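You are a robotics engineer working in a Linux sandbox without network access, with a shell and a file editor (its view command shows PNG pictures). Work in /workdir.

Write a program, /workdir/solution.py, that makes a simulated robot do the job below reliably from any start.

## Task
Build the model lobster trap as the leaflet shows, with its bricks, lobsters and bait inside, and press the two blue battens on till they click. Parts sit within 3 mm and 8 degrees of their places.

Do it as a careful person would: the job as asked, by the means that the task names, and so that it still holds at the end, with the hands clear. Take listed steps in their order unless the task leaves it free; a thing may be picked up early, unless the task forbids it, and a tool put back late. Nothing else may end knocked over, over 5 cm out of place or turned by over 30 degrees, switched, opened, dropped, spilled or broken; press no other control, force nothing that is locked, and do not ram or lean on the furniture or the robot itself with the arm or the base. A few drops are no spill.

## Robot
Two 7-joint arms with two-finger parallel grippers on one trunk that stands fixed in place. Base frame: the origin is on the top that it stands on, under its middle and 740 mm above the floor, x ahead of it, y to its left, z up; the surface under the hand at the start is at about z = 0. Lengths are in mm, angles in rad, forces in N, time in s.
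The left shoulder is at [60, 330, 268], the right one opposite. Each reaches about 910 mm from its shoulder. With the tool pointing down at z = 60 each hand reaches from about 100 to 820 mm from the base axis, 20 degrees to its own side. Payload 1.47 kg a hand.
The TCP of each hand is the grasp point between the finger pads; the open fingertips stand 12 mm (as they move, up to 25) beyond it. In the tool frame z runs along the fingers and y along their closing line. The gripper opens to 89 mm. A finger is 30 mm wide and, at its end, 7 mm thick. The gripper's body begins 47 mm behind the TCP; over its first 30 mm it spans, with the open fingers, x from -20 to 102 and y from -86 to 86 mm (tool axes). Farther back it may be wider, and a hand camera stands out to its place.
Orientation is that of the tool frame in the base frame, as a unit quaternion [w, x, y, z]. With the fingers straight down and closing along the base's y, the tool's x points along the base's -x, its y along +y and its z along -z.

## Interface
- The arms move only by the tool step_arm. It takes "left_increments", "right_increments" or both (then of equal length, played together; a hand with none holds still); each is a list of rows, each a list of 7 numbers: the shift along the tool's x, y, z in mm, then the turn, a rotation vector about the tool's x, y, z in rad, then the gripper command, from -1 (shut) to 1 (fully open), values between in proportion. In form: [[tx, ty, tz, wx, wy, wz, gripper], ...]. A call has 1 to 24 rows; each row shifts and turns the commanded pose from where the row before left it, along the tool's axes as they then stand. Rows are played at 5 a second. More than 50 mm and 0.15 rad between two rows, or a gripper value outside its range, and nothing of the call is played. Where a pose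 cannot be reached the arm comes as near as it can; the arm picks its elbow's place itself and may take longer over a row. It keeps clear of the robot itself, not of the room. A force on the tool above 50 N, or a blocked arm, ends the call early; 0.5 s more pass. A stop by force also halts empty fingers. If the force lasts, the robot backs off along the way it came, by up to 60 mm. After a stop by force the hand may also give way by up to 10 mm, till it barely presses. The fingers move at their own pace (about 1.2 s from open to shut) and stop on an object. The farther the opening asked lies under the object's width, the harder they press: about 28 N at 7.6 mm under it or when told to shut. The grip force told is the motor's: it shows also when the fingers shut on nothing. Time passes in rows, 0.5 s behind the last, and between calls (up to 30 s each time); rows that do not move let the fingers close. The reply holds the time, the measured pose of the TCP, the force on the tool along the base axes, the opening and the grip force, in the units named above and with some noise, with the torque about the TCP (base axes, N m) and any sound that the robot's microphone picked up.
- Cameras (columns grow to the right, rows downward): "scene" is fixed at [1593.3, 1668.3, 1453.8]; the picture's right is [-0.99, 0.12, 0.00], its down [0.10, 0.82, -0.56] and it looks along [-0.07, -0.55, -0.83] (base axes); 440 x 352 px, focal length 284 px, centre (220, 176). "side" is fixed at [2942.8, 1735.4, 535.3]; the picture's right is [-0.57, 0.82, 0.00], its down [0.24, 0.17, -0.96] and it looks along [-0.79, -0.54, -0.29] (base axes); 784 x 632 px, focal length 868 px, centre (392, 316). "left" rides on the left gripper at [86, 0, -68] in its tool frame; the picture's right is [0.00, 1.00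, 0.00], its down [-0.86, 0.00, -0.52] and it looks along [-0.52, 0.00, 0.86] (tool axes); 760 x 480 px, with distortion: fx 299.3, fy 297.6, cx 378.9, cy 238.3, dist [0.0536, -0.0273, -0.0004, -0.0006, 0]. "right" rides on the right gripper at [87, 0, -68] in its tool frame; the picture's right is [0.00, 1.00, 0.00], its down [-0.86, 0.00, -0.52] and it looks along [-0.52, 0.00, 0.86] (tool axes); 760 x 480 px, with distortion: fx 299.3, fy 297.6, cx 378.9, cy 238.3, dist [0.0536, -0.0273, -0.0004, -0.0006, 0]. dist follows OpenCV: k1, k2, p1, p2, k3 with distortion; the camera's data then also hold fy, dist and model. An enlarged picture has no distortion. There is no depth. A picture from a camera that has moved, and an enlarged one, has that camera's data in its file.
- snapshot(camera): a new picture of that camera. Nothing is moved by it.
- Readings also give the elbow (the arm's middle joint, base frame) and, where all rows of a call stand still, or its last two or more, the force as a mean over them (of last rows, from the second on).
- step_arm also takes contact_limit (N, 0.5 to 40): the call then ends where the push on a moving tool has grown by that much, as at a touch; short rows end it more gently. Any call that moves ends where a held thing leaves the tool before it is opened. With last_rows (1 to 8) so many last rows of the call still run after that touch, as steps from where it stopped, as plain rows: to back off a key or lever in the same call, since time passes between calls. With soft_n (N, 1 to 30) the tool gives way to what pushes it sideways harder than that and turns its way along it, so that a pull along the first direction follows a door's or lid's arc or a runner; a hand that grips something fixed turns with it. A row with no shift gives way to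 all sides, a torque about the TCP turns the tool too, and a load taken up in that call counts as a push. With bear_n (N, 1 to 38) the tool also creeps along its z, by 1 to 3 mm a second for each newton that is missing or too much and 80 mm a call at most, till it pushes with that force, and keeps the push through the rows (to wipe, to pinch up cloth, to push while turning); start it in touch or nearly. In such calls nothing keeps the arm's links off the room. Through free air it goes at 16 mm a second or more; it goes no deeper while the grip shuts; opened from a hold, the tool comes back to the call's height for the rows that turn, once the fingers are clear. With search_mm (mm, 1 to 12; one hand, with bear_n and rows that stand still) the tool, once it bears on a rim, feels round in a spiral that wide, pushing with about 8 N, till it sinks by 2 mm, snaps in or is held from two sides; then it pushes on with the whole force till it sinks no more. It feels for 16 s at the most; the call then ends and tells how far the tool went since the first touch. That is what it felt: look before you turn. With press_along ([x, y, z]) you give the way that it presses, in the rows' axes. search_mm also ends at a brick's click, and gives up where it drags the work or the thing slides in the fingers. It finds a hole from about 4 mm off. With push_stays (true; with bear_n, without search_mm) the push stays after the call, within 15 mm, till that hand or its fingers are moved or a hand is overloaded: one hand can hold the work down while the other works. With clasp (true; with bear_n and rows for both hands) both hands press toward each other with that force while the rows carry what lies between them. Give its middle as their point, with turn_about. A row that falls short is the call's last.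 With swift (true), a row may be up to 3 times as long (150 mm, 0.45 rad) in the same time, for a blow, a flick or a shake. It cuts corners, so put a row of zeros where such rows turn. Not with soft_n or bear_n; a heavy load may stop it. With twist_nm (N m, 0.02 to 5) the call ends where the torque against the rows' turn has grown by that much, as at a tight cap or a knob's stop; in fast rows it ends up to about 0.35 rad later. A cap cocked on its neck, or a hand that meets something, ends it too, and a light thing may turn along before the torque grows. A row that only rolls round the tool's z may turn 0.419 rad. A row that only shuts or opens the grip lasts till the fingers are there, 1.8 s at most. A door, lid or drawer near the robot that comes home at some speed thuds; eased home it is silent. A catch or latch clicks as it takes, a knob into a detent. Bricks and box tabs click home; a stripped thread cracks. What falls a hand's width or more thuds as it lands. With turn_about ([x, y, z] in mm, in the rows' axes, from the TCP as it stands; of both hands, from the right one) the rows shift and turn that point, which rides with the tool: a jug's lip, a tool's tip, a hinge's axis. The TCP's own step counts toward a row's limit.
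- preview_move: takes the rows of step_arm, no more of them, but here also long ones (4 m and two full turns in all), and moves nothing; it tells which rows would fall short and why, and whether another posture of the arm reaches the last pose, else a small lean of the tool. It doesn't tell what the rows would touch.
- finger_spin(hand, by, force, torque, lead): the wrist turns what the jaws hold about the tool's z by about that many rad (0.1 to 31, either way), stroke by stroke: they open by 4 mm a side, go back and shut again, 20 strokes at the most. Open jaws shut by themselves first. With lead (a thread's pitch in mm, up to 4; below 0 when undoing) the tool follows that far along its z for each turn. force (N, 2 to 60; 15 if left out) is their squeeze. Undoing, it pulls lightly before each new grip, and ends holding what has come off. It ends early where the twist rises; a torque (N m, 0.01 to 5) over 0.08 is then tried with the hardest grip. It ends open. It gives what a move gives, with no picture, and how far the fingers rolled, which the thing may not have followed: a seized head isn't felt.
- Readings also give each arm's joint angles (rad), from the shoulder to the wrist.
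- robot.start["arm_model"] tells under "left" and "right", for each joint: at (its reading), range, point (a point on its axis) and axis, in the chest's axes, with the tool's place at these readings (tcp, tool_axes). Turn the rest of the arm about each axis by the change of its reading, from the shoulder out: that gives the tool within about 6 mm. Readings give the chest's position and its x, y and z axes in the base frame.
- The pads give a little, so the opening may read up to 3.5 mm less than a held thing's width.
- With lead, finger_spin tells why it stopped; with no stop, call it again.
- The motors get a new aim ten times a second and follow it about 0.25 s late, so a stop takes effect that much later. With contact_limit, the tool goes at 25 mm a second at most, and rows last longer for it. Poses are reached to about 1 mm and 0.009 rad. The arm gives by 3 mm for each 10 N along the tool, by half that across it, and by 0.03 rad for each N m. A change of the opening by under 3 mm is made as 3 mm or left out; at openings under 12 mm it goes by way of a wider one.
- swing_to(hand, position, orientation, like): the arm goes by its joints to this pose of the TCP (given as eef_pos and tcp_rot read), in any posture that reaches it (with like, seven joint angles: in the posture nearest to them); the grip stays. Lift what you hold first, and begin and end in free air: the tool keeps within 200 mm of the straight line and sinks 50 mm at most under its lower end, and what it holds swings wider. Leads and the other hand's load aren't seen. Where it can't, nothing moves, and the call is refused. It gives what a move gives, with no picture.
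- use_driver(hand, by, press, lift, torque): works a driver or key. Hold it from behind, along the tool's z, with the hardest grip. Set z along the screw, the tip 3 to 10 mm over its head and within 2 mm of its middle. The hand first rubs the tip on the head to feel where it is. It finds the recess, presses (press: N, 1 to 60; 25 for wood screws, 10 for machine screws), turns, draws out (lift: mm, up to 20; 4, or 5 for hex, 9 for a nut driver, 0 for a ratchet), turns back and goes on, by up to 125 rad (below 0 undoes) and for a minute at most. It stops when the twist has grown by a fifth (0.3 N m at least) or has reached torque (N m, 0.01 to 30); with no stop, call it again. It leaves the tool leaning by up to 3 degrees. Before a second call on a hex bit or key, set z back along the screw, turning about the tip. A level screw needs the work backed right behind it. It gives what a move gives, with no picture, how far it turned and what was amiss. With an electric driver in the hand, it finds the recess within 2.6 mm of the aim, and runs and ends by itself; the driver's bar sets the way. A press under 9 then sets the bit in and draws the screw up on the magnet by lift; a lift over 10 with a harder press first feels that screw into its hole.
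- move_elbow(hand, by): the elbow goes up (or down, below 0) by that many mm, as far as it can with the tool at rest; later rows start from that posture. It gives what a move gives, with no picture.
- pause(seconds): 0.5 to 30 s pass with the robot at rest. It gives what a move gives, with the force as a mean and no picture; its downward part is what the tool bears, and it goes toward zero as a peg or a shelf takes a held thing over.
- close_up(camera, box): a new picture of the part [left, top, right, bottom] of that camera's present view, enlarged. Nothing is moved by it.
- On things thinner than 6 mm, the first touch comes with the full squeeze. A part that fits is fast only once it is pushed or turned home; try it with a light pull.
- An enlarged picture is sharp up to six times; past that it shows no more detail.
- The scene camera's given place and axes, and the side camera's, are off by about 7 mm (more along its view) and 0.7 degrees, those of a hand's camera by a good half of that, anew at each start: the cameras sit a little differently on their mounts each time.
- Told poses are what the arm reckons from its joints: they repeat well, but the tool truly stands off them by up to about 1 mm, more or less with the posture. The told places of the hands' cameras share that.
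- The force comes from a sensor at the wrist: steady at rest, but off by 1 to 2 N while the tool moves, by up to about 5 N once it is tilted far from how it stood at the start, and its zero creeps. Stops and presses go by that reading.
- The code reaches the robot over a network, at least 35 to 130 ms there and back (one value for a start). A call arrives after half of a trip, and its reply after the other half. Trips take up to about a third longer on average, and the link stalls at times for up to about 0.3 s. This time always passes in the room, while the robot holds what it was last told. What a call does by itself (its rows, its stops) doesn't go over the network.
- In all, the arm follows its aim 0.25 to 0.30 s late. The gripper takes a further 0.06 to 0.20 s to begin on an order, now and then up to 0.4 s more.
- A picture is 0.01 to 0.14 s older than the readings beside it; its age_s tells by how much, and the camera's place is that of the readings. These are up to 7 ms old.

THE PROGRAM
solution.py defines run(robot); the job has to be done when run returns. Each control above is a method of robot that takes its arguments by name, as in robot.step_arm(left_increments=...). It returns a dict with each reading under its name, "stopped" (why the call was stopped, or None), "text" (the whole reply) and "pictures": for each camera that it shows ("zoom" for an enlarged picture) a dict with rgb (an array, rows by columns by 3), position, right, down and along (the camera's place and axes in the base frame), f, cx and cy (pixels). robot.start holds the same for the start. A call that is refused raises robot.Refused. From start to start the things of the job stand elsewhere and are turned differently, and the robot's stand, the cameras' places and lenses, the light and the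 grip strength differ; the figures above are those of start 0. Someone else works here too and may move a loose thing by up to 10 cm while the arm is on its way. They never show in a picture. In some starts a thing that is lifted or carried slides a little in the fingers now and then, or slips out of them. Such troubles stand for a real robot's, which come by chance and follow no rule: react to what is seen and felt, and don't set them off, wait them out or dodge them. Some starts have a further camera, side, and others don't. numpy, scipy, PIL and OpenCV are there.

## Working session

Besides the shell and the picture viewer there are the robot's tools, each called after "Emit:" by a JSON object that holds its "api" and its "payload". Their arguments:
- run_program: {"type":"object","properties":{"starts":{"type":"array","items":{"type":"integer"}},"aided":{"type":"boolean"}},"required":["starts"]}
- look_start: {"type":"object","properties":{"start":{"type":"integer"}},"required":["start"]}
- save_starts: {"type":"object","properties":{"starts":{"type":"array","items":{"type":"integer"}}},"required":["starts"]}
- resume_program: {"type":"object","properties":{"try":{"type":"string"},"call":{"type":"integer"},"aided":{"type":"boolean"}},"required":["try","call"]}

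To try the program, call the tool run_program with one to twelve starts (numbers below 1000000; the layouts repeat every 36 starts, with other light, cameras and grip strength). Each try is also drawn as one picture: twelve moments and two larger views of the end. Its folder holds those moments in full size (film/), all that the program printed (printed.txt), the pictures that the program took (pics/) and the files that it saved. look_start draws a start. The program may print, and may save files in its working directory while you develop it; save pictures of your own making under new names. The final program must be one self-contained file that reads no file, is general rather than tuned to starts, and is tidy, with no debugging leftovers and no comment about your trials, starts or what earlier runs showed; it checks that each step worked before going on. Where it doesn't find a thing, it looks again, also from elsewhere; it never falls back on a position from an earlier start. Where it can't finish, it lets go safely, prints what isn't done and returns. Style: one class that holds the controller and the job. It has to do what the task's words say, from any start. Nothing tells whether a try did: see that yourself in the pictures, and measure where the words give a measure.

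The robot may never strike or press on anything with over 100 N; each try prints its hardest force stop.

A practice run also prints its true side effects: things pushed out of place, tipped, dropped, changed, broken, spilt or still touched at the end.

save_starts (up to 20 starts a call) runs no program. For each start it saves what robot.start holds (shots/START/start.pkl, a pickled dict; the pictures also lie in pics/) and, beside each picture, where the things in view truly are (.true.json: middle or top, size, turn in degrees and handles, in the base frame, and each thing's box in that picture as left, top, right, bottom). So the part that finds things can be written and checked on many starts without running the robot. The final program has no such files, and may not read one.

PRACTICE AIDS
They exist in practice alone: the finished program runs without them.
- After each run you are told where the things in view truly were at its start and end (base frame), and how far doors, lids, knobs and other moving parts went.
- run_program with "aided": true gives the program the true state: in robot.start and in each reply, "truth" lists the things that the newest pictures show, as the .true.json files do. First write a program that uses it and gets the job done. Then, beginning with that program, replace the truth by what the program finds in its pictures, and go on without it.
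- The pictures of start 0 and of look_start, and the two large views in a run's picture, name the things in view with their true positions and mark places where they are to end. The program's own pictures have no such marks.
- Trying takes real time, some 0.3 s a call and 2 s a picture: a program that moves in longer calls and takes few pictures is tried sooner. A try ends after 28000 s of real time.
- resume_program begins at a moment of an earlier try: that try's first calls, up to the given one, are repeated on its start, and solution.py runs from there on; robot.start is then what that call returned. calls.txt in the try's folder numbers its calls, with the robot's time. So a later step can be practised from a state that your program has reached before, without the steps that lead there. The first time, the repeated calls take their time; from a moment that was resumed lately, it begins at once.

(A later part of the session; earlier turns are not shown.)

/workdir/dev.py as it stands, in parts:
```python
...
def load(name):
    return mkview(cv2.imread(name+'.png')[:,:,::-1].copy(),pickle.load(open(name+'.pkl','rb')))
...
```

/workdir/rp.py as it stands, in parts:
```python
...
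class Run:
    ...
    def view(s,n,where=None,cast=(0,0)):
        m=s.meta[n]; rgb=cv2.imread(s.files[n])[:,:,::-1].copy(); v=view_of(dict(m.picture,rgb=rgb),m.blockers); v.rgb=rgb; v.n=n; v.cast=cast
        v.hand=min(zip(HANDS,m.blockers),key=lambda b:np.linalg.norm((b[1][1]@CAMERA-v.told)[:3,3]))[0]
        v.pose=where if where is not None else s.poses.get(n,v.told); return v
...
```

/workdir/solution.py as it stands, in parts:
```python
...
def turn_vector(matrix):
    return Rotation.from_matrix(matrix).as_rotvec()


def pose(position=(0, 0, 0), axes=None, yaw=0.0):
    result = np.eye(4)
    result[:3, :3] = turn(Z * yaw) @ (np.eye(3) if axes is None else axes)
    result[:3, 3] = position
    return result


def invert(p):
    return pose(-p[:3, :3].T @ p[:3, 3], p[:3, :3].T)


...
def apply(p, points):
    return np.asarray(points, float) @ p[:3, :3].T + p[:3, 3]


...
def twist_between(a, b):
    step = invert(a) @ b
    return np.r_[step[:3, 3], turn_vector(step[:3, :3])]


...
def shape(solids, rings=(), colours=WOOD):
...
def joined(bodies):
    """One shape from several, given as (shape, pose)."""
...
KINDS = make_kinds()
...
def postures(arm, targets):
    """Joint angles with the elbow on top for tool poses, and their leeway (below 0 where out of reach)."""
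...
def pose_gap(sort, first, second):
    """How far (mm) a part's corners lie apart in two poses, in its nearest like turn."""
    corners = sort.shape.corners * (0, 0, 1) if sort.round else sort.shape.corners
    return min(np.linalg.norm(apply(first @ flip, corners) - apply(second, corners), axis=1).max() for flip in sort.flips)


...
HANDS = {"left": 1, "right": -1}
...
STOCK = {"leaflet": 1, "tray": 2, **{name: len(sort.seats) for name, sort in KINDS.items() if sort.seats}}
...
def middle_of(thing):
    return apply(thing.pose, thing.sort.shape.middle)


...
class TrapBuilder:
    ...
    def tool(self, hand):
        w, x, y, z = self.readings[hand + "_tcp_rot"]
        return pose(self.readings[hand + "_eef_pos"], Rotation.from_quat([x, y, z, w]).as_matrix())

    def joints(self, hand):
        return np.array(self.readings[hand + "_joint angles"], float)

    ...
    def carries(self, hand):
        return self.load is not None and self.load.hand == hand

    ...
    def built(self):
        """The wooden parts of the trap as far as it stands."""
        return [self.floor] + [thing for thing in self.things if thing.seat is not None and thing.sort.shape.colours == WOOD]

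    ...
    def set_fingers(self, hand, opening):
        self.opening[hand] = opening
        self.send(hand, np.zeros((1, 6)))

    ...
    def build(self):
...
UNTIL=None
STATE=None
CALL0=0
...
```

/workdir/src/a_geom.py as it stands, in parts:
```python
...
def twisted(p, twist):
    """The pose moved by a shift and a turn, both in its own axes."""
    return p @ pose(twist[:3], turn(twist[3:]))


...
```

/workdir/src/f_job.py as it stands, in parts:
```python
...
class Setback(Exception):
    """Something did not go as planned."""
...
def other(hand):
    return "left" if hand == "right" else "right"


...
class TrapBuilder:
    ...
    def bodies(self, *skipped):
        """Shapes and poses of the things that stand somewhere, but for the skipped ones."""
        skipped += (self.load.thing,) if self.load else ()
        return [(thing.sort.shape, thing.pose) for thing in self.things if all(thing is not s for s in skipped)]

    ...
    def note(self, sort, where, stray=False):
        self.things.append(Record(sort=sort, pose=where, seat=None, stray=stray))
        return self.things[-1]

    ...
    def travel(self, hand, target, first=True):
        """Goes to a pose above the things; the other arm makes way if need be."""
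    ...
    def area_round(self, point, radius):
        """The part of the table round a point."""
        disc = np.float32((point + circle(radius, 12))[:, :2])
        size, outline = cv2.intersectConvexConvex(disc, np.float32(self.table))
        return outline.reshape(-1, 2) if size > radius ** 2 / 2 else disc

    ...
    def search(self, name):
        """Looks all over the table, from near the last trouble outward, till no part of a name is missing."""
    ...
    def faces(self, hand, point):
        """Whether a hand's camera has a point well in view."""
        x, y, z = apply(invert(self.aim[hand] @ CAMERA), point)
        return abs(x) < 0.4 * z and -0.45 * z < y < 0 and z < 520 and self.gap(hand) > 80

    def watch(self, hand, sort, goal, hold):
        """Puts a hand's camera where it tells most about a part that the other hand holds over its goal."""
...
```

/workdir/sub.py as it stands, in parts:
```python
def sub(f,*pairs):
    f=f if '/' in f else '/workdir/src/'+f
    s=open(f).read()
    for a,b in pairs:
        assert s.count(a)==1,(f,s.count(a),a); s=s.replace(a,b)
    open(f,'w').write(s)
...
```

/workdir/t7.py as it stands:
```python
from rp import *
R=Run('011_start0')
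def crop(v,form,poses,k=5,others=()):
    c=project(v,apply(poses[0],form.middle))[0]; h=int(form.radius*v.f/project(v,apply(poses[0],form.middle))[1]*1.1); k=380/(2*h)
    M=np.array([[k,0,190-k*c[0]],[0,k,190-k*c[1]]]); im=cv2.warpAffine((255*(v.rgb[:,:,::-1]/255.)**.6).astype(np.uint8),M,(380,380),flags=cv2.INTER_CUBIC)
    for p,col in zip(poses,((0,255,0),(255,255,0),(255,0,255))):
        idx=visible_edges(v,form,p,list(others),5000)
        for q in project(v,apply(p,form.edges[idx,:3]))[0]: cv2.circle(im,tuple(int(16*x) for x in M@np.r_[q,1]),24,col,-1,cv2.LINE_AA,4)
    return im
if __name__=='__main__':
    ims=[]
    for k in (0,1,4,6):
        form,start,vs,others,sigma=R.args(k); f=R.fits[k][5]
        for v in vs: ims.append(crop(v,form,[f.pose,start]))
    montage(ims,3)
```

```bash
cd /workdir && sed -n 420,830p src/f_job.py
```

```text
        return grade(fit) > SURE

    def search(self, name):
        """Looks all over the table, from near the last trouble outward, till no part of a name is missing."""
        spots = [np.array([x, y, 0.0]) for x in (270, 560) for y in (-460, -150, 150, 460)
                 if cv2.pointPolygonTest(np.float32(self.table), (x, y), True) > -100]
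        for count in (3, 4):
            for spot in sorted(spots, key=lambda each: np.linalg.norm(each - self.focus)):
                if self.missing(name):
                    self.review(spot, count=count)
        if self.missing(name):
            raise DeadEnd(f"a {name} isn't to be found")

    # ------------------------------------------------------------ choosing how to move a part

    def stance(self, thing, wheres, among=None):
        grounds = grounds_at(self.bodies(thing), apply(wheres[0], thing.sort.shape.middle))
        return stance(thing.sort, wheres, grounds, self.arm, self.shunned, among)

    def free_spots(self, thing):
        """Places on the bare table with room for a part: two in good reach of each hand, the nearer hand's first."""
        rows, columns = self.bare_table.shape
        heights = relief(self.bodies(thing) + [(TRUNK, pose())], REACH.min(0) + 760, 760, CELL, 0).heights[:columns, :rows]
        room = cv2.distanceTransform(np.uint8(self.bare_table.T & (heights == 0)), cv2.DIST_L2, 5) * CELL
        places, spots = REACH.min(0) + CELL * np.argwhere(room > 0), []
        for hand in sorted(HANDS, key=lambda each: -HANDS[each] * middle_of(thing)[1]):
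            merits = np.minimum(room[room > 0], thing.sort.shape.radius + 60)
            merits -= 0.2 * np.abs(np.linalg.norm(places - self.arm[hand].points[0, :2], axis=1) - 430)
            for _ in range(2):
                spots.append(np.r_[places[np.argmax(merits)], 0])
                merits[np.linalg.norm(places - spots[-1][:2], axis=1) < 100] = -np.inf
        return spots

    def handover(self, thing, take, give):
        """Two transfers that bring a part to its goal by way of the other hand, or None."""
        pairs = []
        for giver, side in HANDS.items():
            for yaw in (0, -0.5, 0.5):
                via = self.stance(thing, [placed(thing.sort, turn(Z * yaw) @ turn(X * side * np.pi / 4), MEETING)])
                seconds = list(islice(transfers(thing.sort, via, give, [other(giver)]), 0, 150, 3))
                pairs += islice(([first, second] for first in islice(transfers(thing.sort, take, via, [giver]), 0, 200, 4)
                                 for second in seconds if hands_apart(first, second)), 1)
        return min(pairs, key=lambda pair: pair[0].cost + pair[1].cost, default=None)

    def detour(self, thing, take, give):
        """A transfer that lays a part on a free spot, turned so that it can be brought to its goal from there; or None."""
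        sort, spots = thing.sort, self.free_spots(thing)
        for spot in spots:
            options = []
            for rest in sort.rests:
                for yaw in np.arange(8) * np.pi / 4:
                    via = self.stance(thing, [placed(sort, turn(Z * yaw) @ rest[:3, :3], spot + apply(rest, sort.shape.middle) * Z)])
                    first, second = (next(transfers(sort, *ends, HANDS), None) for ends in ((take, via), (via, give)))
                    options += [(first.cost + 1.5 * second.cost, first)] if first and second else []
            if options:
                return [min(options, key=lambda option: option[0])[1]]
        for tilt in (0.6, 1.25):
            for spot in spots:
                turns = [turn(Z * yaw) @ turn(axis * tilt) @ sort.rests[0][:3, :3]
                         for axis in (X, -X, Y, -Y)[:2 if sort.shape.radius > 60 else 4] for yaw in np.arange(8) * np.pi / 4]
                wheres = [placed(sort, axes, spot + Z * (9 - ((sort.shape.corners - sort.shape.middle) @ axes[2]).min()))
                          for axes in turns]
                first = next(transfers(sort, take, self.stance(thing, wheres, take), HANDS), None)
                if first:
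                    return [first]
        return None

    def choose(self, sort, goal):
        """The next part of a sort, its transfers, and whether they end at the goal. Stray parts go first."""
        for stray in (True, False):
            things, options = [thing for thing in self.loose(sort.name) if thing.stray == stray], []
            gives = [self.stance(thing, [goal]) for thing in things]
            for thing, give in zip(things, gives):
                options += [(thing, plan) for plan in islice(transfers(sort, self.stance(thing, [thing.pose], give), give, HANDS), 1)]
            if options:
                thing, plan = min(options, key=lambda option: option[1].cost)
                return thing, [plan], True
            for thing, give in zip(things, gives):
                take = self.stance(thing, [thing.pose])
                plans = self.handover(thing, take, give) if sort.shape.radius > 60 else None
                plans = plans or self.detour(thing, take, give)
                if plans:
                    return thing, plans, len(plans) == 2
        self.focus = middle_of(self.loose(sort.name)[0])
        raise Setback(f"the fingers can't get at the {sort.name}")

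    # ------------------------------------------------------------ taking a part

    def standoff(self, thing, plan):
        """How far the hand has to be backed from a hold for its fingers to be clear of the part."""
        way = (backed(plan.tool, 1) - plan.tool)[:3, 3]
        fingers = apply(thing.pose @ plan.flip @ plan.hold, hand_points(plan.opening, plan.opening)[0])
        return max((corners_of(thing) @ way).max() + 10 - (fingers @ way).min(), 15)

    def seize(self, thing, plan, check):
        """Goes down onto the planned hold, with a last check of the part's place on the way, and shuts the fingers."""
        hand, above = plan.hand, self.standoff(thing, plan)

        def approach(distance, step=5.0):
            return self.feel_to(hand, backed(thing.pose @ plan.flip @ plan.hold, distance), step)

        if not approach(above):
            raise Setback(f"something is in the way to the {thing.sort.name}")
        check()
        if not (approach(above - 6) and approach(0, 3.5)):
            raise Setback(f"the fingers don't get round the {thing.sort.name}")
        self.set_fingers(hand, 0)
        gap = self.readings[hand + "_finger_gap"]
        if not max(plan.width - 5, 2) < gap < plan.width + 2.5:
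            self.set_fingers(hand, plan.opening)
            raise Setback(f"the fingers didn't get hold of the {thing.sort.name}")
        thing.stray = True
        self.load = Record(hand=hand, thing=thing, pose=invert(plan.hold), gap=gap, width=plan.width, seat=None, tries=0,
                           origin=self.tool(hand) @ invert(plan.hold))

    def pick(self, thing, plan, watched):
        """Takes a part up. If its goal is to be watched, the other hand goes there first."""
        hand, planned, self.focus = plan.hand, thing.pose, middle_of(thing)

        def check(shift=1.5):
            if not self.refit(thing, [self.look(hand, corners_of(thing, 25))], shift) or \
                    pose_gap(thing.sort, thing.pose, planned) > 8:
                raise Setback(f"the {thing.sort.name} isn't where it was")

        self.shunned.append(plan.tool)
        self.opening[hand] = plan.opening
        self.travel(hand, self.lifted(hand, backed(plan.tool, self.standoff(thing, plan))))
        if watched:
            self.watch(other(hand), thing.sort, plan.goal, plan.hold)
        check(3)
        self.seize(thing, plan, check)
        self.shunned.pop()
        self.rise(hand)

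    def hand_over(self, first, second):
        """Passes the carried part to the other hand."""
        load, thing, form = self.load, self.load.thing, self.load.thing.sort.shape

        def check():
            sigma = doubt(thing.pose, 1.5, 1.5, 0.01, 0.01, form.middle)
            fit = fit_pose(form, thing.pose, [self.look(second.hand, corners_of(thing, 25))], [], sigma)
            thing.pose = fit.pose if grade(fit) > SEEN else thing.pose

        self.shunned.append(second.tool)
        self.travel(first.hand, first.goal @ invert(load.pose))
        self.opening[second.hand] = second.opening
        self.travel(second.hand, backed(second.tool, 120))
        thing.pose = self.tool(first.hand) @ load.pose
        if not self.fit_load([self.look(each, corners_of(thing, 25)) for each in HANDS]):
            raise Setback(f"the {thing.sort.name} isn't to be seen in the hand")
        thing.pose, second.flip = self.tool(first.hand) @ load.pose, invert(first.goal) @ second.tool @ invert(second.hold)
        self.seize(thing, second, check)
        self.shunned.pop()
        spot = max(self.free_spots(thing), key=lambda each: each[1] * HANDS[second.hand] > 0)
        self.load.origin = pose(spot - Z * (form.corners @ second.goal[2, :3]).min(), second.goal[:3, :3])
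        self.set_fingers(first.hand, slack_opening(first.width))
        self.retreat(first.hand)

    def fetch(self, sort, seat):
        """Gets a part of a sort into a hand, held so that it can go into the seat."""
        for _ in range(4):
            self.search(sort.name)
            thing, plans, final = self.choose(sort, self.floor.pose @ seat)
            self.pick(thing, plans[0], final and len(plans) == 1)
            if len(plans) == 2:
                self.hand_over(*plans)
            if final:
                self.load.seat = invert(self.floor.pose) @ plans[-1].goal
                return
            self.set_down(plans[0].goal)
            self.review(self.focus, sort.shape.radius + 90)
        raise Setback(f"the {sort.name} doesn't come to lie so that it can be fitted")

    # ------------------------------------------------------------ setting a part down

    def faces(self, hand, point):
        """Whether a hand's camera has a point well in view."""
        x, y, z = apply(invert(self.aim[hand] @ CAMERA), point)
        return abs(x) < 0.4 * z and -0.45 * z < y < 0 and z < 520 and self.gap(hand) > 80

    def watch(self, hand, sort, goal, hold):
        """Puts a hand's camera where it tells most about a part that the other hand holds over its goal."""
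        worker, point, tool = other(hand), apply(goal, sort.shape.middle), goal @ hold
        stack = np.array([shifted(tool, Z * z) for z in (0, 60, 130)])
        joints = np.vstack([postures(self.arm[worker], stack)[0], self.joints(worker)])
        others = self.balls(worker, joints).reshape(-1, 4)
        tools, joints, room = self.viewpoints(hand, point, (330, 390, 470), (35, 50), others)
        efforts = np.abs(joints - self.joints(hand)).max(1) / 25 + np.maximum(0, 0.5 - room)
        if self.faces(hand, point) and ball_gap(self.balls(hand, self.joints(hand)[None]), others)[0] > 30:
            tools, efforts = np.concatenate([tools, self.aim[hand][None]]), np.r_[efforts, -0.15]
        if not len(tools):
            raise Setback("there is no place to watch from")
        part, tool = (shifted(each, Z * (sort.entry + 8)) for each in (goal, tool))
        screens = [(hand_shape(self.gap(worker)), tool, 0), (CAMERA_SHAPE, tool, 0)] + self.screens(point)
        known = np.linalg.inv(held_doubt(sort, invert(hold), 3))
        known = known.T @ known + insight(sort.shape, part, (tool @ CAMERA)[:3, 3], screens)
        levers = np.array([np.c_[np.eye(3), np.cross(np.eye(3), corner).T][:2] for corner in thinned(sort.shape.corners, 12)])
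        doubts = [np.trace(levers @ np.linalg.inv(known + insight(sort.shape, part, eye, screens)) @ levers.transpose(0, 2, 1),
                           axis1=1, axis2=2).mean() for eye in (tools @ CAMERA)[:, :3, 3]]
        best = np.argmin(0.5 * np.log(doubts) + efforts)
        if best < len(joints):
            self.opening[hand] = OPEN
            self.travel(hand, tools[best])

    def fit_trap(self, views, shift, start):
        others = self.screens(start[:3, 3], *self.built())
        if self.load:
            others.append((self.load.thing.sort.shape, self.tool(self.load.hand) @ self.load.pose, 2))
        sigma = doubt(start, shift, min(shift, 1), shift / 200, min(shift, 1) / 300, self.assembly.middle)
        return fit_pose(self.assembly, start, views, others, sigma)

    def fit_load(self, views):
        """Measures how the part sits between the fingers, and tells whether the views show it."""
        load, tool = self.load, self.tool(self.load.hand)
        sort, screens, best = load.thing.sort, self.screens(tool[:3, 3]), None
        for slide in (1, 4, 12):
            if best is None or slide < 10 or grade(best) < SURE:
                fit = fit_pose(sort.shape, tool @ load.pose, views, screens, held_doubt(sort, load.pose, slide))
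                best = fit if best is None or grade(fit) > grade(best) + 0.04 else best
        if grade(best) > SEEN:
            load.pose = invert(tool) @ best.pose
        return grade(best) > SEEN

    def link_views(self, views):
        """Fits the trap in the views of both hands. Gives the move that takes the second view to agree with the first."""
        second = self.fit_trap(views[1:], 4, self.floor.pose)
        first = self.fit_trap(views[:1], 2, second.pose)
        if min(first.share, second.share) < 0.3:
            raise Setback("the trap isn't where it was")
        link = first.pose @ invert(second.pose)
        views[1].pose = link @ views[1].pose
        self.move_floor(first.pose)
        return link, first.pose

    def release(self):
        load, self.load = self.load, None
        load.thing.pose = self.tool(load.hand) @ load.pose
        self.focus = middle_of(load.thing)
        self.set_fingers(load.hand, slack_opening(load.width))
        self.retreat(load.hand)

    def set_down(self, goal):
        """Lowers the carried part onto a place till it touches, and lets it go."""
        hand, tool = self.load.hand, goal @ invert(self.load.pose)
        self.travel(hand, self.lifted(hand, tool))
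        if self.feel_to(hand, shifted(tool, Z * 14)):
            self.feel_to(hand, shifted(tool, -Z * 1.5), 2.5, 4)
        self.release()

    def insert(self):
        """Lowers the carried part into its seat, steering by both cameras, and lets it go."""
        load, self.focus = self.load, middle_of(self.floor)
        hand, thing, sort, seat = load.hand, load.thing, load.thing.sort, load.seat
        load.tries += 1
        self.travel(hand, self.lifted(hand, self.floor.pose @ seat @ invert(load.pose)))
        if not self.faces(other(hand), apply(self.floor.pose @ seat, sort.shape.middle)):
            self.watch(other(hand), sort, self.floor.pose @ seat, invert(load.pose))
        thing.pose = self.tool(hand) @ load.pose
        views = [self.look(each, np.vstack([corners_of(thing, 15), corners_of(self.floor, 15)])) for each in (hand, other(hand))]
        link, trap = self.link_views(views)
        if not self.fit_load(views):
            raise Setback(f"the {sort.name} isn't to be seen in the hand")
        for attempt in range(4):
            if not self.feel_to(hand, shifted(trap @ seat @ invert(load.pose), Z * (sort.entry + 8))):
                raise Setback(f"something is in the way of the {sort.name}")
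            thing.pose = self.tool(hand) @ load.pose
            points = np.vstack([corners_of(thing, 30), corners_of(Record(sort=sort, pose=trap @ seat), 50)])
            views = [self.look(each, points) for each in (hand, other(hand))]
            views[1].pose = link @ views[1].pose
            fit = self.fit_trap(views, 1.5, trap)
            if fit.share < 0.3 or not self.fit_load(views):
                raise Setback(f"the {sort.name} or the trap has moved")
            trap = fit.pose
            self.move_floor(trap)
            if self.lower(trap @ seat @ invert(load.pose), attempt > 0):
                return self.release()
        raise Setback(f"the {sort.name} doesn't go into its seat")

    def lower(self, goal, feel_round):
        """Brings the tool down to a pose and tells whether the carried part has gone home; if not, it is eased off."""
        hand, sort = self.load.hand, self.load.thing.sort
        enough = 4 if sort.name == "batten" else 2

        def short():
            return self.tool(hand)[2, 3] - goal[2, 3]

        self.feel_to(hand, shifted(goal, Z * (sort.entry + 2.5)), 2.5)
        self.feel_to(hand, shifted(goal, -Z * 1.5), 2.5, 6)
        if feel_round and short() > sort.entry - 2:
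            self.send(hand, np.zeros((4, 6)), bear_n=8, search_mm=3, press_along=(-goal[2, :3]).tolist())
            self.aim[hand] = self.tool(hand)
        if enough - 0.5 < short() < sort.entry - 2:
            self.feel_to(hand, shifted(goal, -Z * 14), 1.5, 12)
        if short() < enough:
            return True
        self.play(hand, glide(self.aim[hand], shifted(self.aim[hand], Z * 5), 2.5))
        return False

    def confirm(self, hand, thing, seat):
        """Checks with both cameras that a part sits in its seat."""
        sort = thing.sort
        thing.pose = self.floor.pose @ seat
        views = [self.look(each, corners_of(thing, 70)) for each in (hand, other(hand))]
        start = self.link_views(views)[1] @ seat
        fit = fit_pose(sort.shape, start, views, self.screens(middle_of(thing), thing),
                       doubt(start, 2, 2.5, 2 / sort.shape.radius, 3 / sort.shape.radius, sort.shape.middle))
        thing.pose = fit.pose
        if grade(fit) < SEEN or not seated(sort, fit.pose, start):
            raise Setback(f"the {sort.name} doesn't sit in its seat")

    def press(self, batten):
        """Presses on a batten with the shut fingertips, ever harder, till it clicks."""
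        self.focus, along = middle_of(batten), batten.pose[:3, 0] * (1, 1, 0)
        tools = np.array([pose(self.focus + Z * (5 + tip_depth(0)), DOWN, np.arctan2(along[1], along[0]) + half)
                          for half in (0, np.pi)])
        costs = {(hand, k): cost + np.linalg.norm((self.aim[hand] - tools[k]) / (1, 1, 1, 100))
                 for hand in HANDS for k, cost in enumerate(reach_costs(self.arm[hand], tools))}
        hand, k = min(costs, key=costs.get)
        self.set_fingers(hand, 0)
        for offset in (0, -36, 36):
            tool = shifted(tools[k], along * offset)
            self.travel(hand, self.lifted(hand, shifted(tool, Z * 16)))
            self.feel_to(hand, shifted(tool, Z * 5))
            self.feel_to(hand, shifted(tool, -Z * 14), 2, 6)
            for _ in range(12):
                if not self.clicked and np.linalg.norm(self.readings[hand + "_ft_force"]) < 41:
                    self.play(hand, [shifted(self.aim[hand], -Z * 3)] * 2)
            self.play(hand, glide(self.aim[hand], shifted(self.tool(hand), Z * 10), 5))
            self.rise(hand)
            if self.clicked:
                return
        raise Setback("the batten doesn't click")

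    # ------------------------------------------------------------ the job

    def fit_in(self, sort, seat):
        """One attempt to get a part of a sort into a seat."""
        present = [thing for thing in self.loose(sort.name)
                   if not self.load and seated(sort, thing.pose, self.floor.pose @ seat)]
        if not present:
            if not self.load:
                self.fetch(sort, seat)
            hand, present = self.load.hand, [self.load.thing]
            self.insert()
            if not (sort.name == "batten" and self.clicked):
                self.confirm(hand, present[0], seat)
        if sort.name == "batten" and not self.clicked:
            self.press(present[0])
        present[0].seat, present[0].pose = seat, self.floor.pose @ seat
        if sort.shape.colours == WOOD:
            self.assembly = joined([(each.sort.shape, invert(self.floor.pose) @ each.pose) for each in self.built()])

    def clear_hands(self, keep):
        """Brings both hands up; a carried part goes back over the place it came from, and down there unless it is kept."""
        for hand in sorted(HANDS, key=self.carries):
            self.aim[hand] = self.tool(hand)
            self.rise(hand) if self.carries(hand) else self.retreat(hand)
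        if self.load and keep:
            self.travel(self.load.hand, self.lifted(self.load.hand, self.load.origin @ invert(self.load.pose)))
        elif self.load:
            trouble = self.focus
            self.set_down(self.load.origin)
            self.review(self.focus)
            self.focus = trouble

    def recover(self):
        self.clear_hands(self.load is not None and self.load.seat is not None and self.load.tries < 3)
        if self.bare_table is not None:
            self.review(self.focus)

    def persist(self, action, *arguments):
        """Tries an action again and again, with a fresh look after each setback."""
        trouble = None
        for _ in range(ATTEMPTS):
            try:
                if trouble:
                    self.recover()
                return action(*arguments)
            except Setback as setback:
                trouble = setback
        raise DeadEnd(str(trouble))

    def stand_back(self):
        self.clear_hands(False)
        for hand in HANDS:
            self.opening[hand] = OPEN
            self.park(hand)

    def build(self):
        tasks = [(KINDS[name], seat) for name in PARTS for seat in KINDS[name].seats]
        try:
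            self.persist(self.survey)
            while tasks:
                self.clicked, self.shunned = False, []
                self.persist(self.fit_in, *tasks[0])
                del tasks[0]
        except DeadEnd as reason:
            print(f"Stopped because {reason}. Not fitted: {', '.join(sort.name for sort, _ in tasks)}.")
        try:
            self.persist(self.stand_back)
        except DeadEnd as reason:
            print(f"The hands couldn't be parked because {reason}.")


def run(robot):
    TrapBuilder(robot).build()
```

```bash
cd /workdir && cat src/z_dev.py build.py rp.py sub.py
```

```text
# ---- dev tail
import pickle as _pk, time as _t, traceback as _tb, resource as _rs, os as _os
cv2.setNumThreads(1)
np.set_printoptions(precision=2, suppress=True, linewidth=200)
_L = open('log.txt', 'w'); _F = open('fits.pkl', 'wb'); _P = _pk.Pickler(_F); _S = Record(calls=0, pics=0, depth=0, t=0, T0=_t.time(), fits=0)
def _log(*a):
    print('%d %.0f %.0f %.0f' % (_S.calls, _S.t, _t.process_time(), _t.time() - _S.T0), ' ' * _S.depth, *a, file=_L, flush=True)
def _name(form):
    return next((n for n, k in KINDS.items() if k.shape is form), 'trap')
_fit = fit_pose
def fit_pose(form, start, views, others, sigma):
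    f = _fit(form, start, views, others, sigma)
    if not getattr(_S, 'quiet', 0):
        _P.dump((form, start, [(v.n, v.pose, v.cast) for v in views], list(others), sigma, f)); _F.flush()
        d = apply(f.pose, form.middle) - apply(start, form.middle)
        _log('#%d' % _S.fits, _name(form), [v.n for v in views], 'sh %.2f ti %.2f n %d' % (f.share, f.tint, f.count), 'd', d, 'deg', np.degrees(turn_vector(f.pose[:3, :3] @ start[:3, :3].T)))
        _S.fits += 1
    return f
_locate = locate
def locate(sort, count, rests, views, area, others):
    _S.quiet = 1; r = _locate(sort, count, rests, views, area, others); _S.quiet = 0
    _log('locate', sort.name, count, [v.n for v in views], ' '.join('%.2f/%.2f%s' % (f.share, f.tint, apply(f.pose, sort.shape.middle).round()) for f in r[:count + 1]))
    return r
_view_of = view_of
def view_of(picture, blockers):
    v = _view_of(picture, blockers); v.n = _S.pics; _S.pics += 1
    _P.dump(Record(n=v.n, picture={k: x for k, x in picture.items() if k != 'rgb'}, blockers=blockers)); _F.flush()
    return v
def _traced(name):
    inner = getattr(TrapBuilder, name)
    def outer(self, *a, **k):
        _log(name, *[x if isinstance(x, (str, int, float)) else getattr(x, 'name', None) or (x[:3, 3] if getattr(x, 'shape', 0) == (4, 4) else x if getattr(x, 'shape', 0) == (3,) else '') for x in a]); _S.depth += 1
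        try:
            return inner(self, *a, **k)
        except Setback as e:
            if not getattr(e, 'told', 0): _log('SETBACK', e); e.told = 1
            raise
        finally:
            _S.depth -= 1
    setattr(TrapBuilder, name, outer)
for _n in 'survey review fit_in pick insert press confirm watch park swing inspect release put_aside set_down recover'.split():
    if hasattr(TrapBuilder, _n): _traced(_n)
class Dev(TrapBuilder):
    def call(self, control, **a):
        r = super().call(control, **a); _S.calls += 1; _S.t = r.get('time_s', _S.t)
        extra = [l for l in r['text'].split('\n') if not l.startswith(('time_s', 'left_', 'right_', 'chest', 'left joints allow', 'right joints allow'))]
        if control == 'close_up':
            if r.get('truth'): _pk.dump(r['truth'], open('truth%d.pkl' % _S.pics, 'wb'))
        else:
            h = a.get('hand') or ('left' if 'left_increments' in a else 'right')
            _log('>', control[:4], h[0], len(a.get(h + '_increments', ())), a.get('contact_limit', ''), np.array(r[h + '_eef_pos']), 'e', twist_between(self.aim[h], self.tool(h))[:3].round(1), 'F', np.array(r[h + '_ft_force']), 'g', r[h + '_finger_gap'], ' | '.join(extra).replace('the force on the tool changed by as much as was asked; the commanded pose now lies on the row\'s line, as far along as the tool got', 'TOUCH')[:300])
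        return r
    def calibrate(self, views):
        _S.quiet = 1; super().calibrate(views); _S.quiet = 0; _log('mount', *[m * (1, 1, 1, 1e3, 1e3, 1e3) for m in self.mount.values()], middle_of(self.floor), *self.cast.values())
    def best_transfer(self, things, goals):
        p = super().best_transfer(things, goals)
        _log('plan', p and (p.hand, round(p.cost, 2), p.width, p.opening, middle_of(p.thing), 'tip', apply(p.goal @ p.hold, Z * tip_depth(p.width))[2].round(1), (p.thing.pose @ p.start @ p.hold)[:3, 2]))
        return p
    def state(self):
        return dict(things=[(t.sort.name, t.pose, t.seat) for t in self.things], mount=self.mount, aim=self.aim, opening=self.opening, bare=np.packbits(self.bare_table), bshape=self.bare_table.shape, table=self.table, cast=self.cast,
                    lens={h: {k: (v if k != 'rgb' else v.shape) for k, v in l.items()} for h, l in self.lens.items()}, arm=self.arm)
    def fit_in(self, sort, seat):
        _pk.dump(self.state(), open('state%d.pkl' % (_S.calls + CALL0), 'wb')); _log('STATE', _S.calls + CALL0, 'rss', _rs.getrusage(0).ru_maxrss >> 10)
        if sort.name == UNTIL: raise KeyboardInterrupt
        return super().fit_in(sort, seat)
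def run(robot):
    if STATE is None: b = Dev(robot)
    else:
        s = _pk.loads(__import__('base64').b64decode(STATE)); b = Dev.__new__(Dev)
        b.robot, b.readings, b.arm, b.mount, b.aim, b.opening, b.load = robot, dict(robot.start), s['arm'], s['mount'], s['aim'], s['opening'], None
        b.lens = {h: dict(l, rgb=np.zeros(l['rgb'], np.uint8)) for h, l in s['lens'].items()}
        b.bare_table = np.unpackbits(s['bare'])[:np.prod(s['bshape'])].reshape(s['bshape']) > 0
        b.table, b.cast = s['table'], s['cast']
        b.things = [Record(sort=KINDS[n], pose=p, seat=q) for n, p, q in s['things']]; b.floor = next(t for t in b.things if t.sort.name == 'floor')
        b.assembly = joined([(t.sort.shape, invert(b.floor.pose) @ t.pose) for t in b.built()])
    try: b.build()
    except KeyboardInterrupt: pass
    except Exception: _log(_tb.format_exc()); print(_tb.format_exc()[-600:])
    _log('END rss', _rs.getrusage(0).ru_maxrss >> 10)
"build.py [final | until=NAME | state=PATH]"
import sys,base64,re
a=dict(x.split('=') if '=' in x else (x,1) for x in sys.argv[1:])
s=''.join(open('/workdir/src/'+f+'.py').read() for f in 'a_geom b_parts c_arm d_sight e_plan f_job'.split())
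if 'final' not in a:
    st=a.get('state')
    s+='\nUNTIL=%r\nSTATE=%r\nCALL0=%d\n'%(a.get('until'),st and base64.b64encode(open(st,'rb').read()).decode(),int(re.search(r'state(\d+)',st)[1]) if st else 0)+open('/workdir/src/z_dev.py').read()
compile(s,'solution.py','exec'); open('/workdir/solution.py','w').write(s); print(len(s.splitlines()),'lines')
"offline access to a run: R=Run('010_start0'); R.view(n); R.fits[k]; R.show(k)"
import sys,pickle,json,glob,time
exec(''.join(open('/workdir/src/'+f+'.py').read() for f in 'a_geom b_parts c_arm d_sight e_plan f_job'.split()))
np.set_printoptions(precision=2,suppress=True,linewidth=170); cv2.setNumThreads(1)
class Run:
    def __init__(s,name):
        s.dir='/workdir/runs/'+name; s.files=sorted(glob.glob(s.dir+'/pics/*_zoom.png'),key=lambda f:int(f.split('/')[-1].split('_')[0])); s.meta={}; s.fits=[]; s.poses={}
        U=pickle.Unpickler(open(s.dir+'/fits.pkl','rb'))
        try:
            while 1:
                r=U.load()
                if isinstance(r,tuple): s.fits.append(r); s.poses.update({x[0]:x[1] for x in r[2] if x[0] not in s.poses})
                else: s.meta[r.n]=r
        except (EOFError,pickle.UnpicklingError): pass
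        s.files=s.files[len(s.files)-len(s.meta):]
    def view(s,n,where=None,cast=(0,0)):
        m=s.meta[n]; rgb=cv2.imread(s.files[n])[:,:,::-1].copy(); v=view_of(dict(m.picture,rgb=rgb),m.blockers); v.rgb=rgb; v.n=n; v.cast=cast
        v.hand=min(zip(HANDS,m.blockers),key=lambda b:np.linalg.norm((b[1][1]@CAMERA-v.told)[:3,3]))[0]
        v.pose=where if where is not None else s.poses.get(n,v.told); return v
    def state(s,k=None):
        fs=sorted(glob.glob(s.dir+'/state*.pkl'),key=lambda f:int(f.split('state')[-1][:-4])); d=pickle.load(open(fs[0] if k is None else s.dir+'/state%d.pkl'%k,'rb'))
        b=TrapBuilder.__new__(TrapBuilder); b.arm,b.mount,b.aim,b.opening,b.load=d['arm'],d['mount'],d['aim'],d['opening'],None
        b.bare_table=np.unpackbits(d['bare'])[:np.prod(d['bshape'])].reshape(d['bshape'])>0
        b.table=d.get('table')
        b.things=[Record(sort=KINDS[n],pose=p,seat=q) for n,p,q in d['things']]; b.floor=next(t for t in b.things if t.sort.name=='floor')
        b.assembly=joined([(t.sort.shape,invert(b.floor.pose)@t.pose) for t in b.built()]); return b
    def args(s,k):
        form,start,vs,others,sigma,f=s.fits[k]; return form,start,[s.view(*x) for x in vs],others,sigma
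    def show(s,*ks):
        ims=[]
        for k in ks:
            form,start,vs,others,sigma=s.args(k); ims+=[draw(v,[(form,s.fits[k][5].pose)],others) for v in vs]
        montage(ims)
def draw(view,items,others=(),col=(0,255,0)):
    im=view.rgb[:,:,::-1].copy()
    for form,where in items:
        idx=visible_edges(view,form,where,list(others)+[(f,w,-.25) for f,w in items if w is not where],5000)
        for p in project(view,apply(where,form.edges[idx,:3]))[0]: cv2.circle(im,tuple(int(round(c*16)) for c in p),12,col,-1,cv2.LINE_AA,4)
    cv2.putText(im,str(view.n),(5,20),0,.7,(0,255,255),2); return im
def montage(ims,cols=2,out='/workdir/v/a.png'):
    cols=min(cols,len(ims)); ims=ims+[0*ims[0]]*(-len(ims)%cols); im=np.vstack([np.hstack(ims[i:i+cols]) for i in range(0,len(ims),cols)])
    cv2.imwrite(out,im if im.shape[1]<1600 else cv2.resize(im,None,fx=1520/im.shape[1],fy=1520/im.shape[1],interpolation=cv2.INTER_AREA))
if __name__=='__main__':
    R=Run(sys.argv[1])
    if sys.argv[2]=='v': montage([draw(R.view(int(n)),[]) for n in sys.argv[3:]])
    else: R.show(*map(int,sys.argv[2:]))
def sub(f,*pairs):
    f=f if '/' in f else '/workdir/src/'+f
    s=open(f).read()
    for a,b in pairs:
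        assert s.count(a)==1,(f,s.count(a),a); s=s.replace(a,b)
    open(f,'w').write(s)
def cut(f,a,b,new):
    "replace from a up to (not including) b"
    f=f if '/' in f else '/workdir/src/'+f
    s=open(f).read(); assert s.count(a)==1,(f,s.count(a),a); i=s.index(a); j=s.index(b,i+len(a)) if b else len(s)
    open(f,'w').write(s[:i]+new+s[j:])
```

```bash
cd /workdir && cat > src/z_dev.py <<'EOF'


# ---- dev tail
import pickle as _pk, time as _t, traceback as _tb, resource as _rs, os as _os
cv2.setNumThreads(1)
np.set_printoptions(precision=2, suppress=True, linewidth=200)
_L = open('log.txt', 'w'); _F = open('fits.pkl', 'wb'); _P = _pk.Pickler(_F); _S = Record(calls=0, pics=0, depth=0, t=0, T0=_t.time(), fits=0, quiet=0)
def _log(*a):
    print('%d %.0f %.0f %.0f' % (_S.calls + CALL0, _S.t, _t.process_time(), _t.time() - _S.T0), ' ' * _S.depth, *a, file=_L, flush=True)
def _name(form):
    return next((n for n, k in KINDS.items() if k.shape is form), 'trap')
_fit = fit_pose
def fit_pose(form, start, views, others, sigma):
    f = _fit(form, start, views, others, sigma)
    if not _S.quiet:
        _P.dump((form, start, [(v.n, v.pose, v.cast) for v in views], list(others), sigma, f)); _F.flush()
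        d = apply(f.pose, form.middle) - apply(start, form.middle)
        _log('#%d' % _S.fits, _name(form), [v.n for v in views], 'sh %.2f ti %.2f n %d' % (f.share, f.tint, f.count), 'd', d, 'deg', np.degrees(turn_vector(f.pose[:3, :3] @ start[:3, :3].T)))
        _S.fits += 1
    return f
def _finder(inner, label):
    def outer(sort, *a):
        _S.quiet += 1; r = inner(sort, *a); _S.quiet -= 1; views = a[-3]
        if r: _P.dump((sort.shape, r[0].pose, [(v.n, v.pose, v.cast) for v in views], list(a[-1]), a[-2], r[0])); _F.flush(); _S.fits += 1
        _log(label, '#%d' % (_S.fits - 1) if r else '', sort.name, [v.n for v in views], ' '.join('%.2f/%.2f%s' % (f.share, f.tint, apply(f.pose, sort.shape.middle).round()) for f in r[:STOCK.get(sort.name, 1) + 1]))
        return r
    return outer
locate, locate_fallen = _finder(locate, 'locate'), _finder(locate_fallen, 'fallen')
_view_of = view_of
def view_of(picture, blockers):
    v = _view_of(picture, blockers); v.n = _S.pics; _S.pics += 1
    _P.dump(Record(n=v.n, picture={k: x for k, x in picture.items() if k != 'rgb'}, blockers=blockers)); _F.flush()
    return v
def _traced(name):
    inner = getattr(TrapBuilder, name)
    def outer(self, *a, **k):
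        _log(name, *[x if isinstance(x, (str, int, float)) else getattr(x, 'name', None) or (x[:3, 3] if getattr(x, 'shape', 0) == (4, 4) else x if getattr(x, 'shape', 0) == (3,) else '') for x in a]); _S.depth += 1
        try:
            return inner(self, *a, **k)
        except (Setback, DeadEnd) as e:
            if not getattr(e, 'told', 0): _log('SETBACK', e); e.told = 1
            raise
        finally:
            _S.depth -= 1
    setattr(TrapBuilder, name, outer)
for _n in 'survey review search fit_in fetch pick hand_over handover detour insert lower press confirm watch park swing inspect release set_down recover stand_back'.split():
    _traced(_n)
class Dev(TrapBuilder):
    dropping = None
    def call(self, control, **a):
        class Spy:
            Refused = robot_.Refused
            def __getattr__(_, name):
                def go(**a):
                    try: r = getattr(robot_, name)(**a)
                    except robot_.Refused: _S.calls += 1; raise
                    self.readings.update(r); self.told(name, a, r); return r
                return go
        self.robot = Spy()
        return super().call(control, **a)
    def told(self, control, a, r):
        _S.calls += 1; _S.t = r.get('time_s', _S.t)
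        extra = [l for l in r['text'].split('\n') if not l.startswith(('time_s', 'left_', 'right_', 'chest', 'left joints allow', 'right joints allow'))]
        if control == 'close_up':
            if r.get('truth'): _pk.dump(r['truth'], open('truth%d.pkl' % _S.pics, 'wb'))
            if any(l.startswith('heard') for l in extra): _log('> look', extra)
        else:
            h = a.get('hand') or ('left' if 'left_increments' in a else 'right')
            _log('>', control[:4], h[0], len(a.get(h + '_increments', ())), a.get('contact_limit', a.get('by', '')), np.array(r[h + '_eef_pos']), 'e', twist_between(self.aim[h], self.tool(h))[:3].round(1), 'F', np.array(r[h + '_ft_force']), 'g', r[h + '_finger_gap'], 'q3 %.2f q7 %.2f' % tuple(self.joints(h)[[2, 6]]), ' | '.join(extra).replace('the force on the tool changed by as much as was asked; the commanded pose now lies on the row\'s line, as far along as the tool got', 'TOUCH')[:300])
    def calibrate(self, views):
        _S.quiet += 1
        try: super().calibrate(views)
        finally: _S.quiet -= 1
        _log('mount', *[m * (1, 1, 1, 1e3, 1e3, 1e3) for m in self.mount.values()], middle_of(self.floor), *self.cast.values())
    def choose(self, sort, goal):
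        thing, plans, final = super().choose(sort, goal)
        for p in plans: _log('plan', p.hand, round(p.cost, 2), p.width, p.opening, middle_of(thing), 'z', p.tool[:3, 2], 'to', apply(p.goal, sort.shape.middle), 'z', (p.goal @ p.hold)[:3, 2], final)
        return thing, plans, final
    def insert(self):
        if self.load.thing.sort.name in DROP:
            DROP.remove(self.load.thing.sort.name); self.dropping = np.random.default_rng(int(abs(self.floor.pose[0, 3]) * 100) + len(DROP)).uniform(0.05, 0.75)
        return super().insert()
    def play(self, hand, path, **options):
        if self.dropping and self.carries(hand):
            k = int(self.dropping * len(path)) + 1; self.dropping = None; _log('FORCED DROP')
            super().play(hand, path[:k], **options); self.set_fingers(hand, self.load.width + 8); self.set_fingers(hand, 0)
        return super().play(hand, path, **options)
    def state(self):
        return dict(things=[(t.sort.name, t.pose, t.seat, t.stray) for t in self.things], mount=self.mount, aim=self.aim, opening=self.opening, bare=np.packbits(self.bare_table), bshape=self.bare_table.shape, table=self.table, cast=self.cast,
                    lens={h: {k: (v if k != 'rgb' else v.shape) for k, v in l.items()} for h, l in self.lens.items()}, arm=self.arm, readings={k: v for k, v in self.readings.items() if k.startswith(('left_', 'right_'))})
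    def survey(self):
        if STATE is None: super().survey()
    def fit_in(self, sort, seat):
        if any(t.sort is sort and t.seat is not None and pose_gap(sort, t.seat, seat) < 1 for t in self.things): return
        if not self.load: _pk.dump(self.state(), open('state%d.pkl' % (_S.calls + CALL0), 'wb')); _log('STATE', _S.calls + CALL0, 'rss', _rs.getrusage(0).ru_maxrss >> 10)
        if sort.name == UNTIL: raise KeyboardInterrupt
        super().fit_in(sort, seat); _log('DONE', sort.name)
def run(robot):
    global robot_
    robot_ = robot
    if STATE is None: b = Dev(robot)
    else:
        s = _pk.loads(__import__('base64').b64decode(STATE)); b = Dev.__new__(Dev)
        b.readings, b.arm, b.mount, b.aim, b.opening, b.load = dict(robot.start), s['arm'], s['mount'], s['aim'], s['opening'], None
        b.lens = {h: dict(l, rgb=np.zeros(l['rgb'], np.uint8)) for h, l in s['lens'].items()}
        b.bare_table = np.unpackbits(s['bare'])[:np.prod(s['bshape'])].reshape(s['bshape']) > 0
        b.table, b.cast, b.focus, b.shunned, b.clicked = s['table'], s['cast'], MEETING, [], False
        b.things = [Record(sort=KINDS[t[0]], pose=t[1], seat=t[2], stray=t[3:] == (True,)) for t in s['things']]; b.floor = next(t for t in b.things if t.sort.name == 'floor')
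        b.assembly = joined([(t.sort.shape, invert(b.floor.pose) @ t.pose) for t in b.built()])
    try: b.build()
    except KeyboardInterrupt: pass
    except Exception: _log(_tb.format_exc()); print(_tb.format_exc()[-600:])
    _log('END rss', _rs.getrusage(0).ru_maxrss >> 10)
EOF
cat > build.py <<'EOF'
"build.py [final | until=NAME | state=PATH | drop=a,b]"
import sys,base64,re
a=dict(x.split('=') if '=' in x else (x,1) for x in sys.argv[1:])
s=''.join(open('/workdir/src/'+f+'.py').read() for f in 'a_geom b_parts c_arm d_sight e_plan f_job'.split())
if 'final' not in a:
    st=a.get('state')
    s+='\nUNTIL=%r\nSTATE=%r\nCALL0=%d\nDROP=%r\n'%(a.get('until'),st and base64.b64encode(open(st,'rb').read()).decode(),int(re.search(r'state(\d+)',st)[1]) if st else 0,[x for x in a.get('drop','').split(',') if x])+open('/workdir/src/z_dev.py').read()
compile(s,'solution.py','exec'); open('/workdir/solution.py','w').write(s); print(len(s.splitlines()),'lines')
EOF
python - <<'EOF'
from sub import *
sub('/workdir/rp.py',("b.things=[Record(sort=KINDS[n],pose=p,seat=q) for n,p,q in d['things']]","b.focus,b.shunned,b.clicked=MEETING,[],False; b.readings=d.get('readings') or fake_readings(b)\n        b.things=[Record(sort=KINDS[t[0]],pose=t[1],seat=t[2],stray=t[3:]==(True,)) for t in d['things']]"),
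("def draw(view","""def fake_readings(b):
    r={}
    for h in HANDS:
        x,y,z,w=Rotation.from_matrix(b.aim[h][:3,:3]).as_quat()
        r.update({h+'_tcp_rot':[w,x,y,z],h+'_eef_pos':b.aim[h][:3,3],h+'_joint angles':postures(b.arm[h],b.aim[h][None])[0][0],h+'_finger_gap':b.opening[h]})
    return r
def draw(view"""))
EOF
cat > t_plan.py <<'EOF'
from rp import *
def show(b,name,k=0):
    sort=KINDS[name]; t0=time.process_time()
    try: thing,plans,final=b.choose(sort,b.floor.pose@sort.seats[k])
    except Setback as e: print(name,'SETBACK',e,'%.1fs'%(time.process_time()-t0)); return
    for p in plans: print(name,p.hand,round(p.cost,2),p.width,p.opening,middle_of(thing).round(),'z',p.tool[:3,2],'to',apply(p.goal,sort.shape.middle).round(),'z',(p.goal@p.hold)[:3,2],final,'%.1fs'%(time.process_time()-t0))
    return thing,plans,final
if __name__=='__main__':
    b=Run(sys.argv[1]).state(int(sys.argv[2]))
    for t in b.things: print(t.sort.name,middle_of(t).round(),t.pose[:3,2],t.pose[:3,0],t.seat is not None)
    show(b,sys.argv[3],int(sys.argv[4]) if len(sys.argv)>4 else 0)
EOF
ls runs/012_start8 runs/012_start1 runs/012_start5 runs/012_start6 | grep state | tr '\n' ' '; python t_plan.py 012_start8 137 brick 1
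```

```text
state115.pkl state138.pkl state161.pkl state183.pkl state193.pkl state238.pkl state45.pkl state66.pkl state87.pkl state119.pkl state142.pkl state172.pkl state202.pkl state223.pkl state246.pkl state268.pkl state289.pkl state311.pkl state334.pkl state357.pkl state380.pkl state45.pkl state67.pkl state90.pkl state101.pkl state45.pkl state56.pkl state111.pkl state134.pkl state136.pkl state137.pkl state45.pkl state69.pkl state90.pkl floor [ 502. -123.   23.] [0. 0. 1.] [-0.92  0.39  0.  ] False
leaflet [211. -15. 136.] [-0.  0.  1.] [1.   0.05 0.  ] False
lath [ 489. -425.   29.] [ 0. -0.  1.] [0.03 1.   0.  ] False
brick [576. -96.  14.] [ 0.  0. -1.] [-0.92  0.39  0.  ] True
lath [ 535. -427.   29.] [-0. -0.  1.] [0.03 1.   0.  ] False
brick [546. 141.  27.] [ 0. -0.  1.] [-0.26  0.97  0.  ] False
batten [435. 215.  24.] [-0.  0.  1.] [ 1. -0.  0.] False
bead [ 555. -145.   19.] [0. 0. 1.] [-0.8 -0.6  0. ] True
lobster [ 437. -134.   18.] [0. 0. 1.] [-0.92  0.39  0.  ] True
end frame [435. 155.  61.] [-0.  0.  1.] [1. 0. 0.] False
lobster [465. -68.  18.] [0. 0. 1.] [-0.92  0.39  0.  ] True
batten [435. 265.  24.] [-0.  0.  1.] [ 1. -0.  0.] False
buoy [565. 275.  52.] [-0. -0.  1.] [ 1. -0.  0.] False
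lath [ 627. -429.   29.] [-0. -0.  1.] [0.03 1.   0.  ] False
lath [ 581. -428.   29.] [-0.  0.  1.] [ 0.03  1.   -0.  ] False
net frame [434. 110.  53.] [0. 0. 1.] [ 1.  0. -0.] False
side panel [ 431. -424.   51.] [ 0. -0.  1.] [0.03 1.   0.  ] False
side panel [ 381. -422.   52.] [ 0. -0.  1.] [0.03 1.   0.  ] False
end frame [435.  65.  61.] [0. 0. 1.] [ 1. -0. -0.] False
tray [519. 165.   9.] [0. 0. 1.] [ 1. -0. -0.] False
tray [ 523. -426.    9.] [0. 0. 1.] [ 1.   -0.03 -0.  ] False
brick right 1.82 56 66 [546. 141.  27.] z [-0.  0. -1.] to [ 535. -194.   14.] z [ 0.  0. -1.] True 1.1s
```

```bash
cd /workdir && python - <<'EOF'
from sub import *
sub('f_job.py',
('''        """Puts a hand's camera where it tells most about a part that the other hand holds over its goal."""''',
 '''        """Puts a hand's camera where it tells most about a part that the other hand holds over its goal.
        Tells whether there is such a place."""'''),
("(330, 390, 470), (35, 50), others)","(330, 390, 470, 560), (35, 50), others)"),
('''        if not len(tools):
            raise Setback("there is no place to watch from")
''','''        if not len(tools):
            return False
'''),
('''            self.travel(hand, tools[best])

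''','''            self.travel(hand, tools[best])
        return True

'''),
("z < 520 and","z < 600 and"),
('''        if not self.faces(other(hand), apply(self.floor.pose @ seat, sort.shape.middle)):
            self.watch(other(hand), sort, self.floor.pose @ seat, invert(load.pose))
''','''        if not (self.faces(other(hand), apply(self.floor.pose @ seat, sort.shape.middle))
                or self.watch(other(hand), sort, self.floor.pose @ seat, invert(load.pose))):
            raise Setback("there is no place to watch from")
'''))
EOF
for r in 1 5 6; do echo $r; ls runs/012_start$r | grep state | tr '\n' ' '; done; echo; grep -n "SETBACK\|STATE" runs/012_start5/log.txt | tail -5; cat t_fall.py | head -40
```

```text
1
state115.pkl state138.pkl state161.pkl state183.pkl state193.pkl state238.pkl state45.pkl state66.pkl state87.pkl 5
state119.pkl state142.pkl state172.pkl state202.pkl state223.pkl state246.pkl state268.pkl state289.pkl state311.pkl state334.pkl state357.pkl state380.pkl state45.pkl state67.pkl state90.pkl 6
state101.pkl state45.pkl state56.pkl 
575:380 743 78 1450   SETBACK no buoy can be taken
576:380 743 78 1450  STATE 380 rss 311
579:380 743 79 1450   SETBACK no buoy can be taken
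580:380 743 79 1450  STATE 380 rss 311
583:380 743 79 1450   SETBACK no buoy can be taken
"t_fall.py RUN name x y views.. : offline test of the fallen-part finder"
from t7 import *
def test(run,name,point,ns,state=None):
    R=Run(run); st=state or max(int(f.split('state')[-1][:-4]) for f in glob.glob(R.dir+'/state*.pkl')); b=R.state(st)
    d=pickle.load(open(R.dir+'/state%d.pkl'%st,'rb'))
    vs=[R.view(n) for n in ns]
    for v in vs: v.pose=twisted(v.told,b.mount[v.hand]); v.cast=d['cast'][v.hand]
    others=[(f,w,0) for f,w in b.bodies()]; t=time.process_time()
    fits=locate_fallen(KINDS[name],vs,b.area_round(np.r_[point,0],260),others)
    print(run,name,'%.1fs'%(time.process_time()-t),[('%.2f/%.2f'%(f.share,f.tint),apply(f.pose,KINDS[name].shape.middle).round(),f.pose[:3,2].round(2)) for f in fits[:3]])
    return [crop(v,KINDS[name].shape,[fits[0].pose]) for v in vs[:2]] if fits else []
if __name__=='__main__':
    montage(test('012_start1','side panel',(387,-245),(103,104,105))+test('012_start6','bead',(506,45),(46,47,49)),4)
```

```bash
cd /workdir && python t_plan.py 012_start5 380 buoy | grep -i buoy; cat > t12.py <<'EOF'
from t_plan import *
from t_fall import *
for run,name,point,ns in (('012_start1','side panel',(387,-245),(103,104,105)),('012_start6','bead',(506,45),(46,47,49))):
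    R=Run(run); st=max(int(f.split('state')[-1][:-4]) for f in glob.glob(R.dir+'/state*.pkl')); b=R.state(st)
    d=pickle.load(open(R.dir+'/state%d.pkl'%st,'rb'))
    vs=[R.view(n) for n in ns]
    for v in vs: v.pose=twisted(v.told,b.mount[v.hand]); v.cast=d['cast'][v.hand]
    print([(t.sort.name,middle_of(t).round()) for t in b.things if t.sort.name==name])
    fits=locate_fallen(KINDS[name],vs,b.area_round(np.r_[point,0],260),[(f,w,0) for f,w in b.bodies()])
    b.note(KINDS[name],fits[0].pose,True); print(fits[0].pose)
    show(b,name,len(KINDS[name].seats)-1)
EOF
python t12.py
```

```text
buoy [599. 506.  15.] [0.47 0.88 0.  ] [ 0.  0. -1.] False
buoy left 0.27 30 40 [599. 506.  15.] z [ 0.  0. -1.] to [438. 535.  15.] z [ 0. -0. -1.] False 1.5s
[('side panel', array([574.,  44.,  54.]))]
[[  -0.06   -0.27   -0.96  376.94]
 [  -1.      0.01    0.06 -264.27]
 [  -0.      0.96   -0.27   26.13]
 [   0.      0.      0.      1.  ]]
side panel right 2.11 16 21 [ 344. -262.   17.] z [ 0.27 -0.01 -0.96] to [480.   0. 200.] z [ 0.    0.71 -0.71] True 4.1s
side panel left 0.94 5 15 [ 344. -262.   17.] z [ 0.   -0.71 -0.71] to [417.  74.  54.] z [ 0.  0. -1.] True 4.1s
[]
[[  0.17   0.25   0.95 520.8 ]
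 [ -0.52  -0.8    0.3   50.31]
 [  0.84  -0.54  -0.01  16.47]
 [  0.     0.     0.     1.  ]]
bead left 0.69 24 29 [534.  55.  16.] z [-0.01 -0.   -1.  ] to [410. 585.  12.] z [ 0. -0. -1.] False 4.8s
```

```bash
cd /workdir && python -m pyflakes --version 2>/dev/null; python build.py until=brick; nproc; free -g | head -2; df -h /workdir | tail -1
```

```text
2122 lines
2
               total        used        free      shared  buff/cache   available
Mem:               3           0           3           0           0           3
/dev/vda        252G  2.8G   79G   4% /
```

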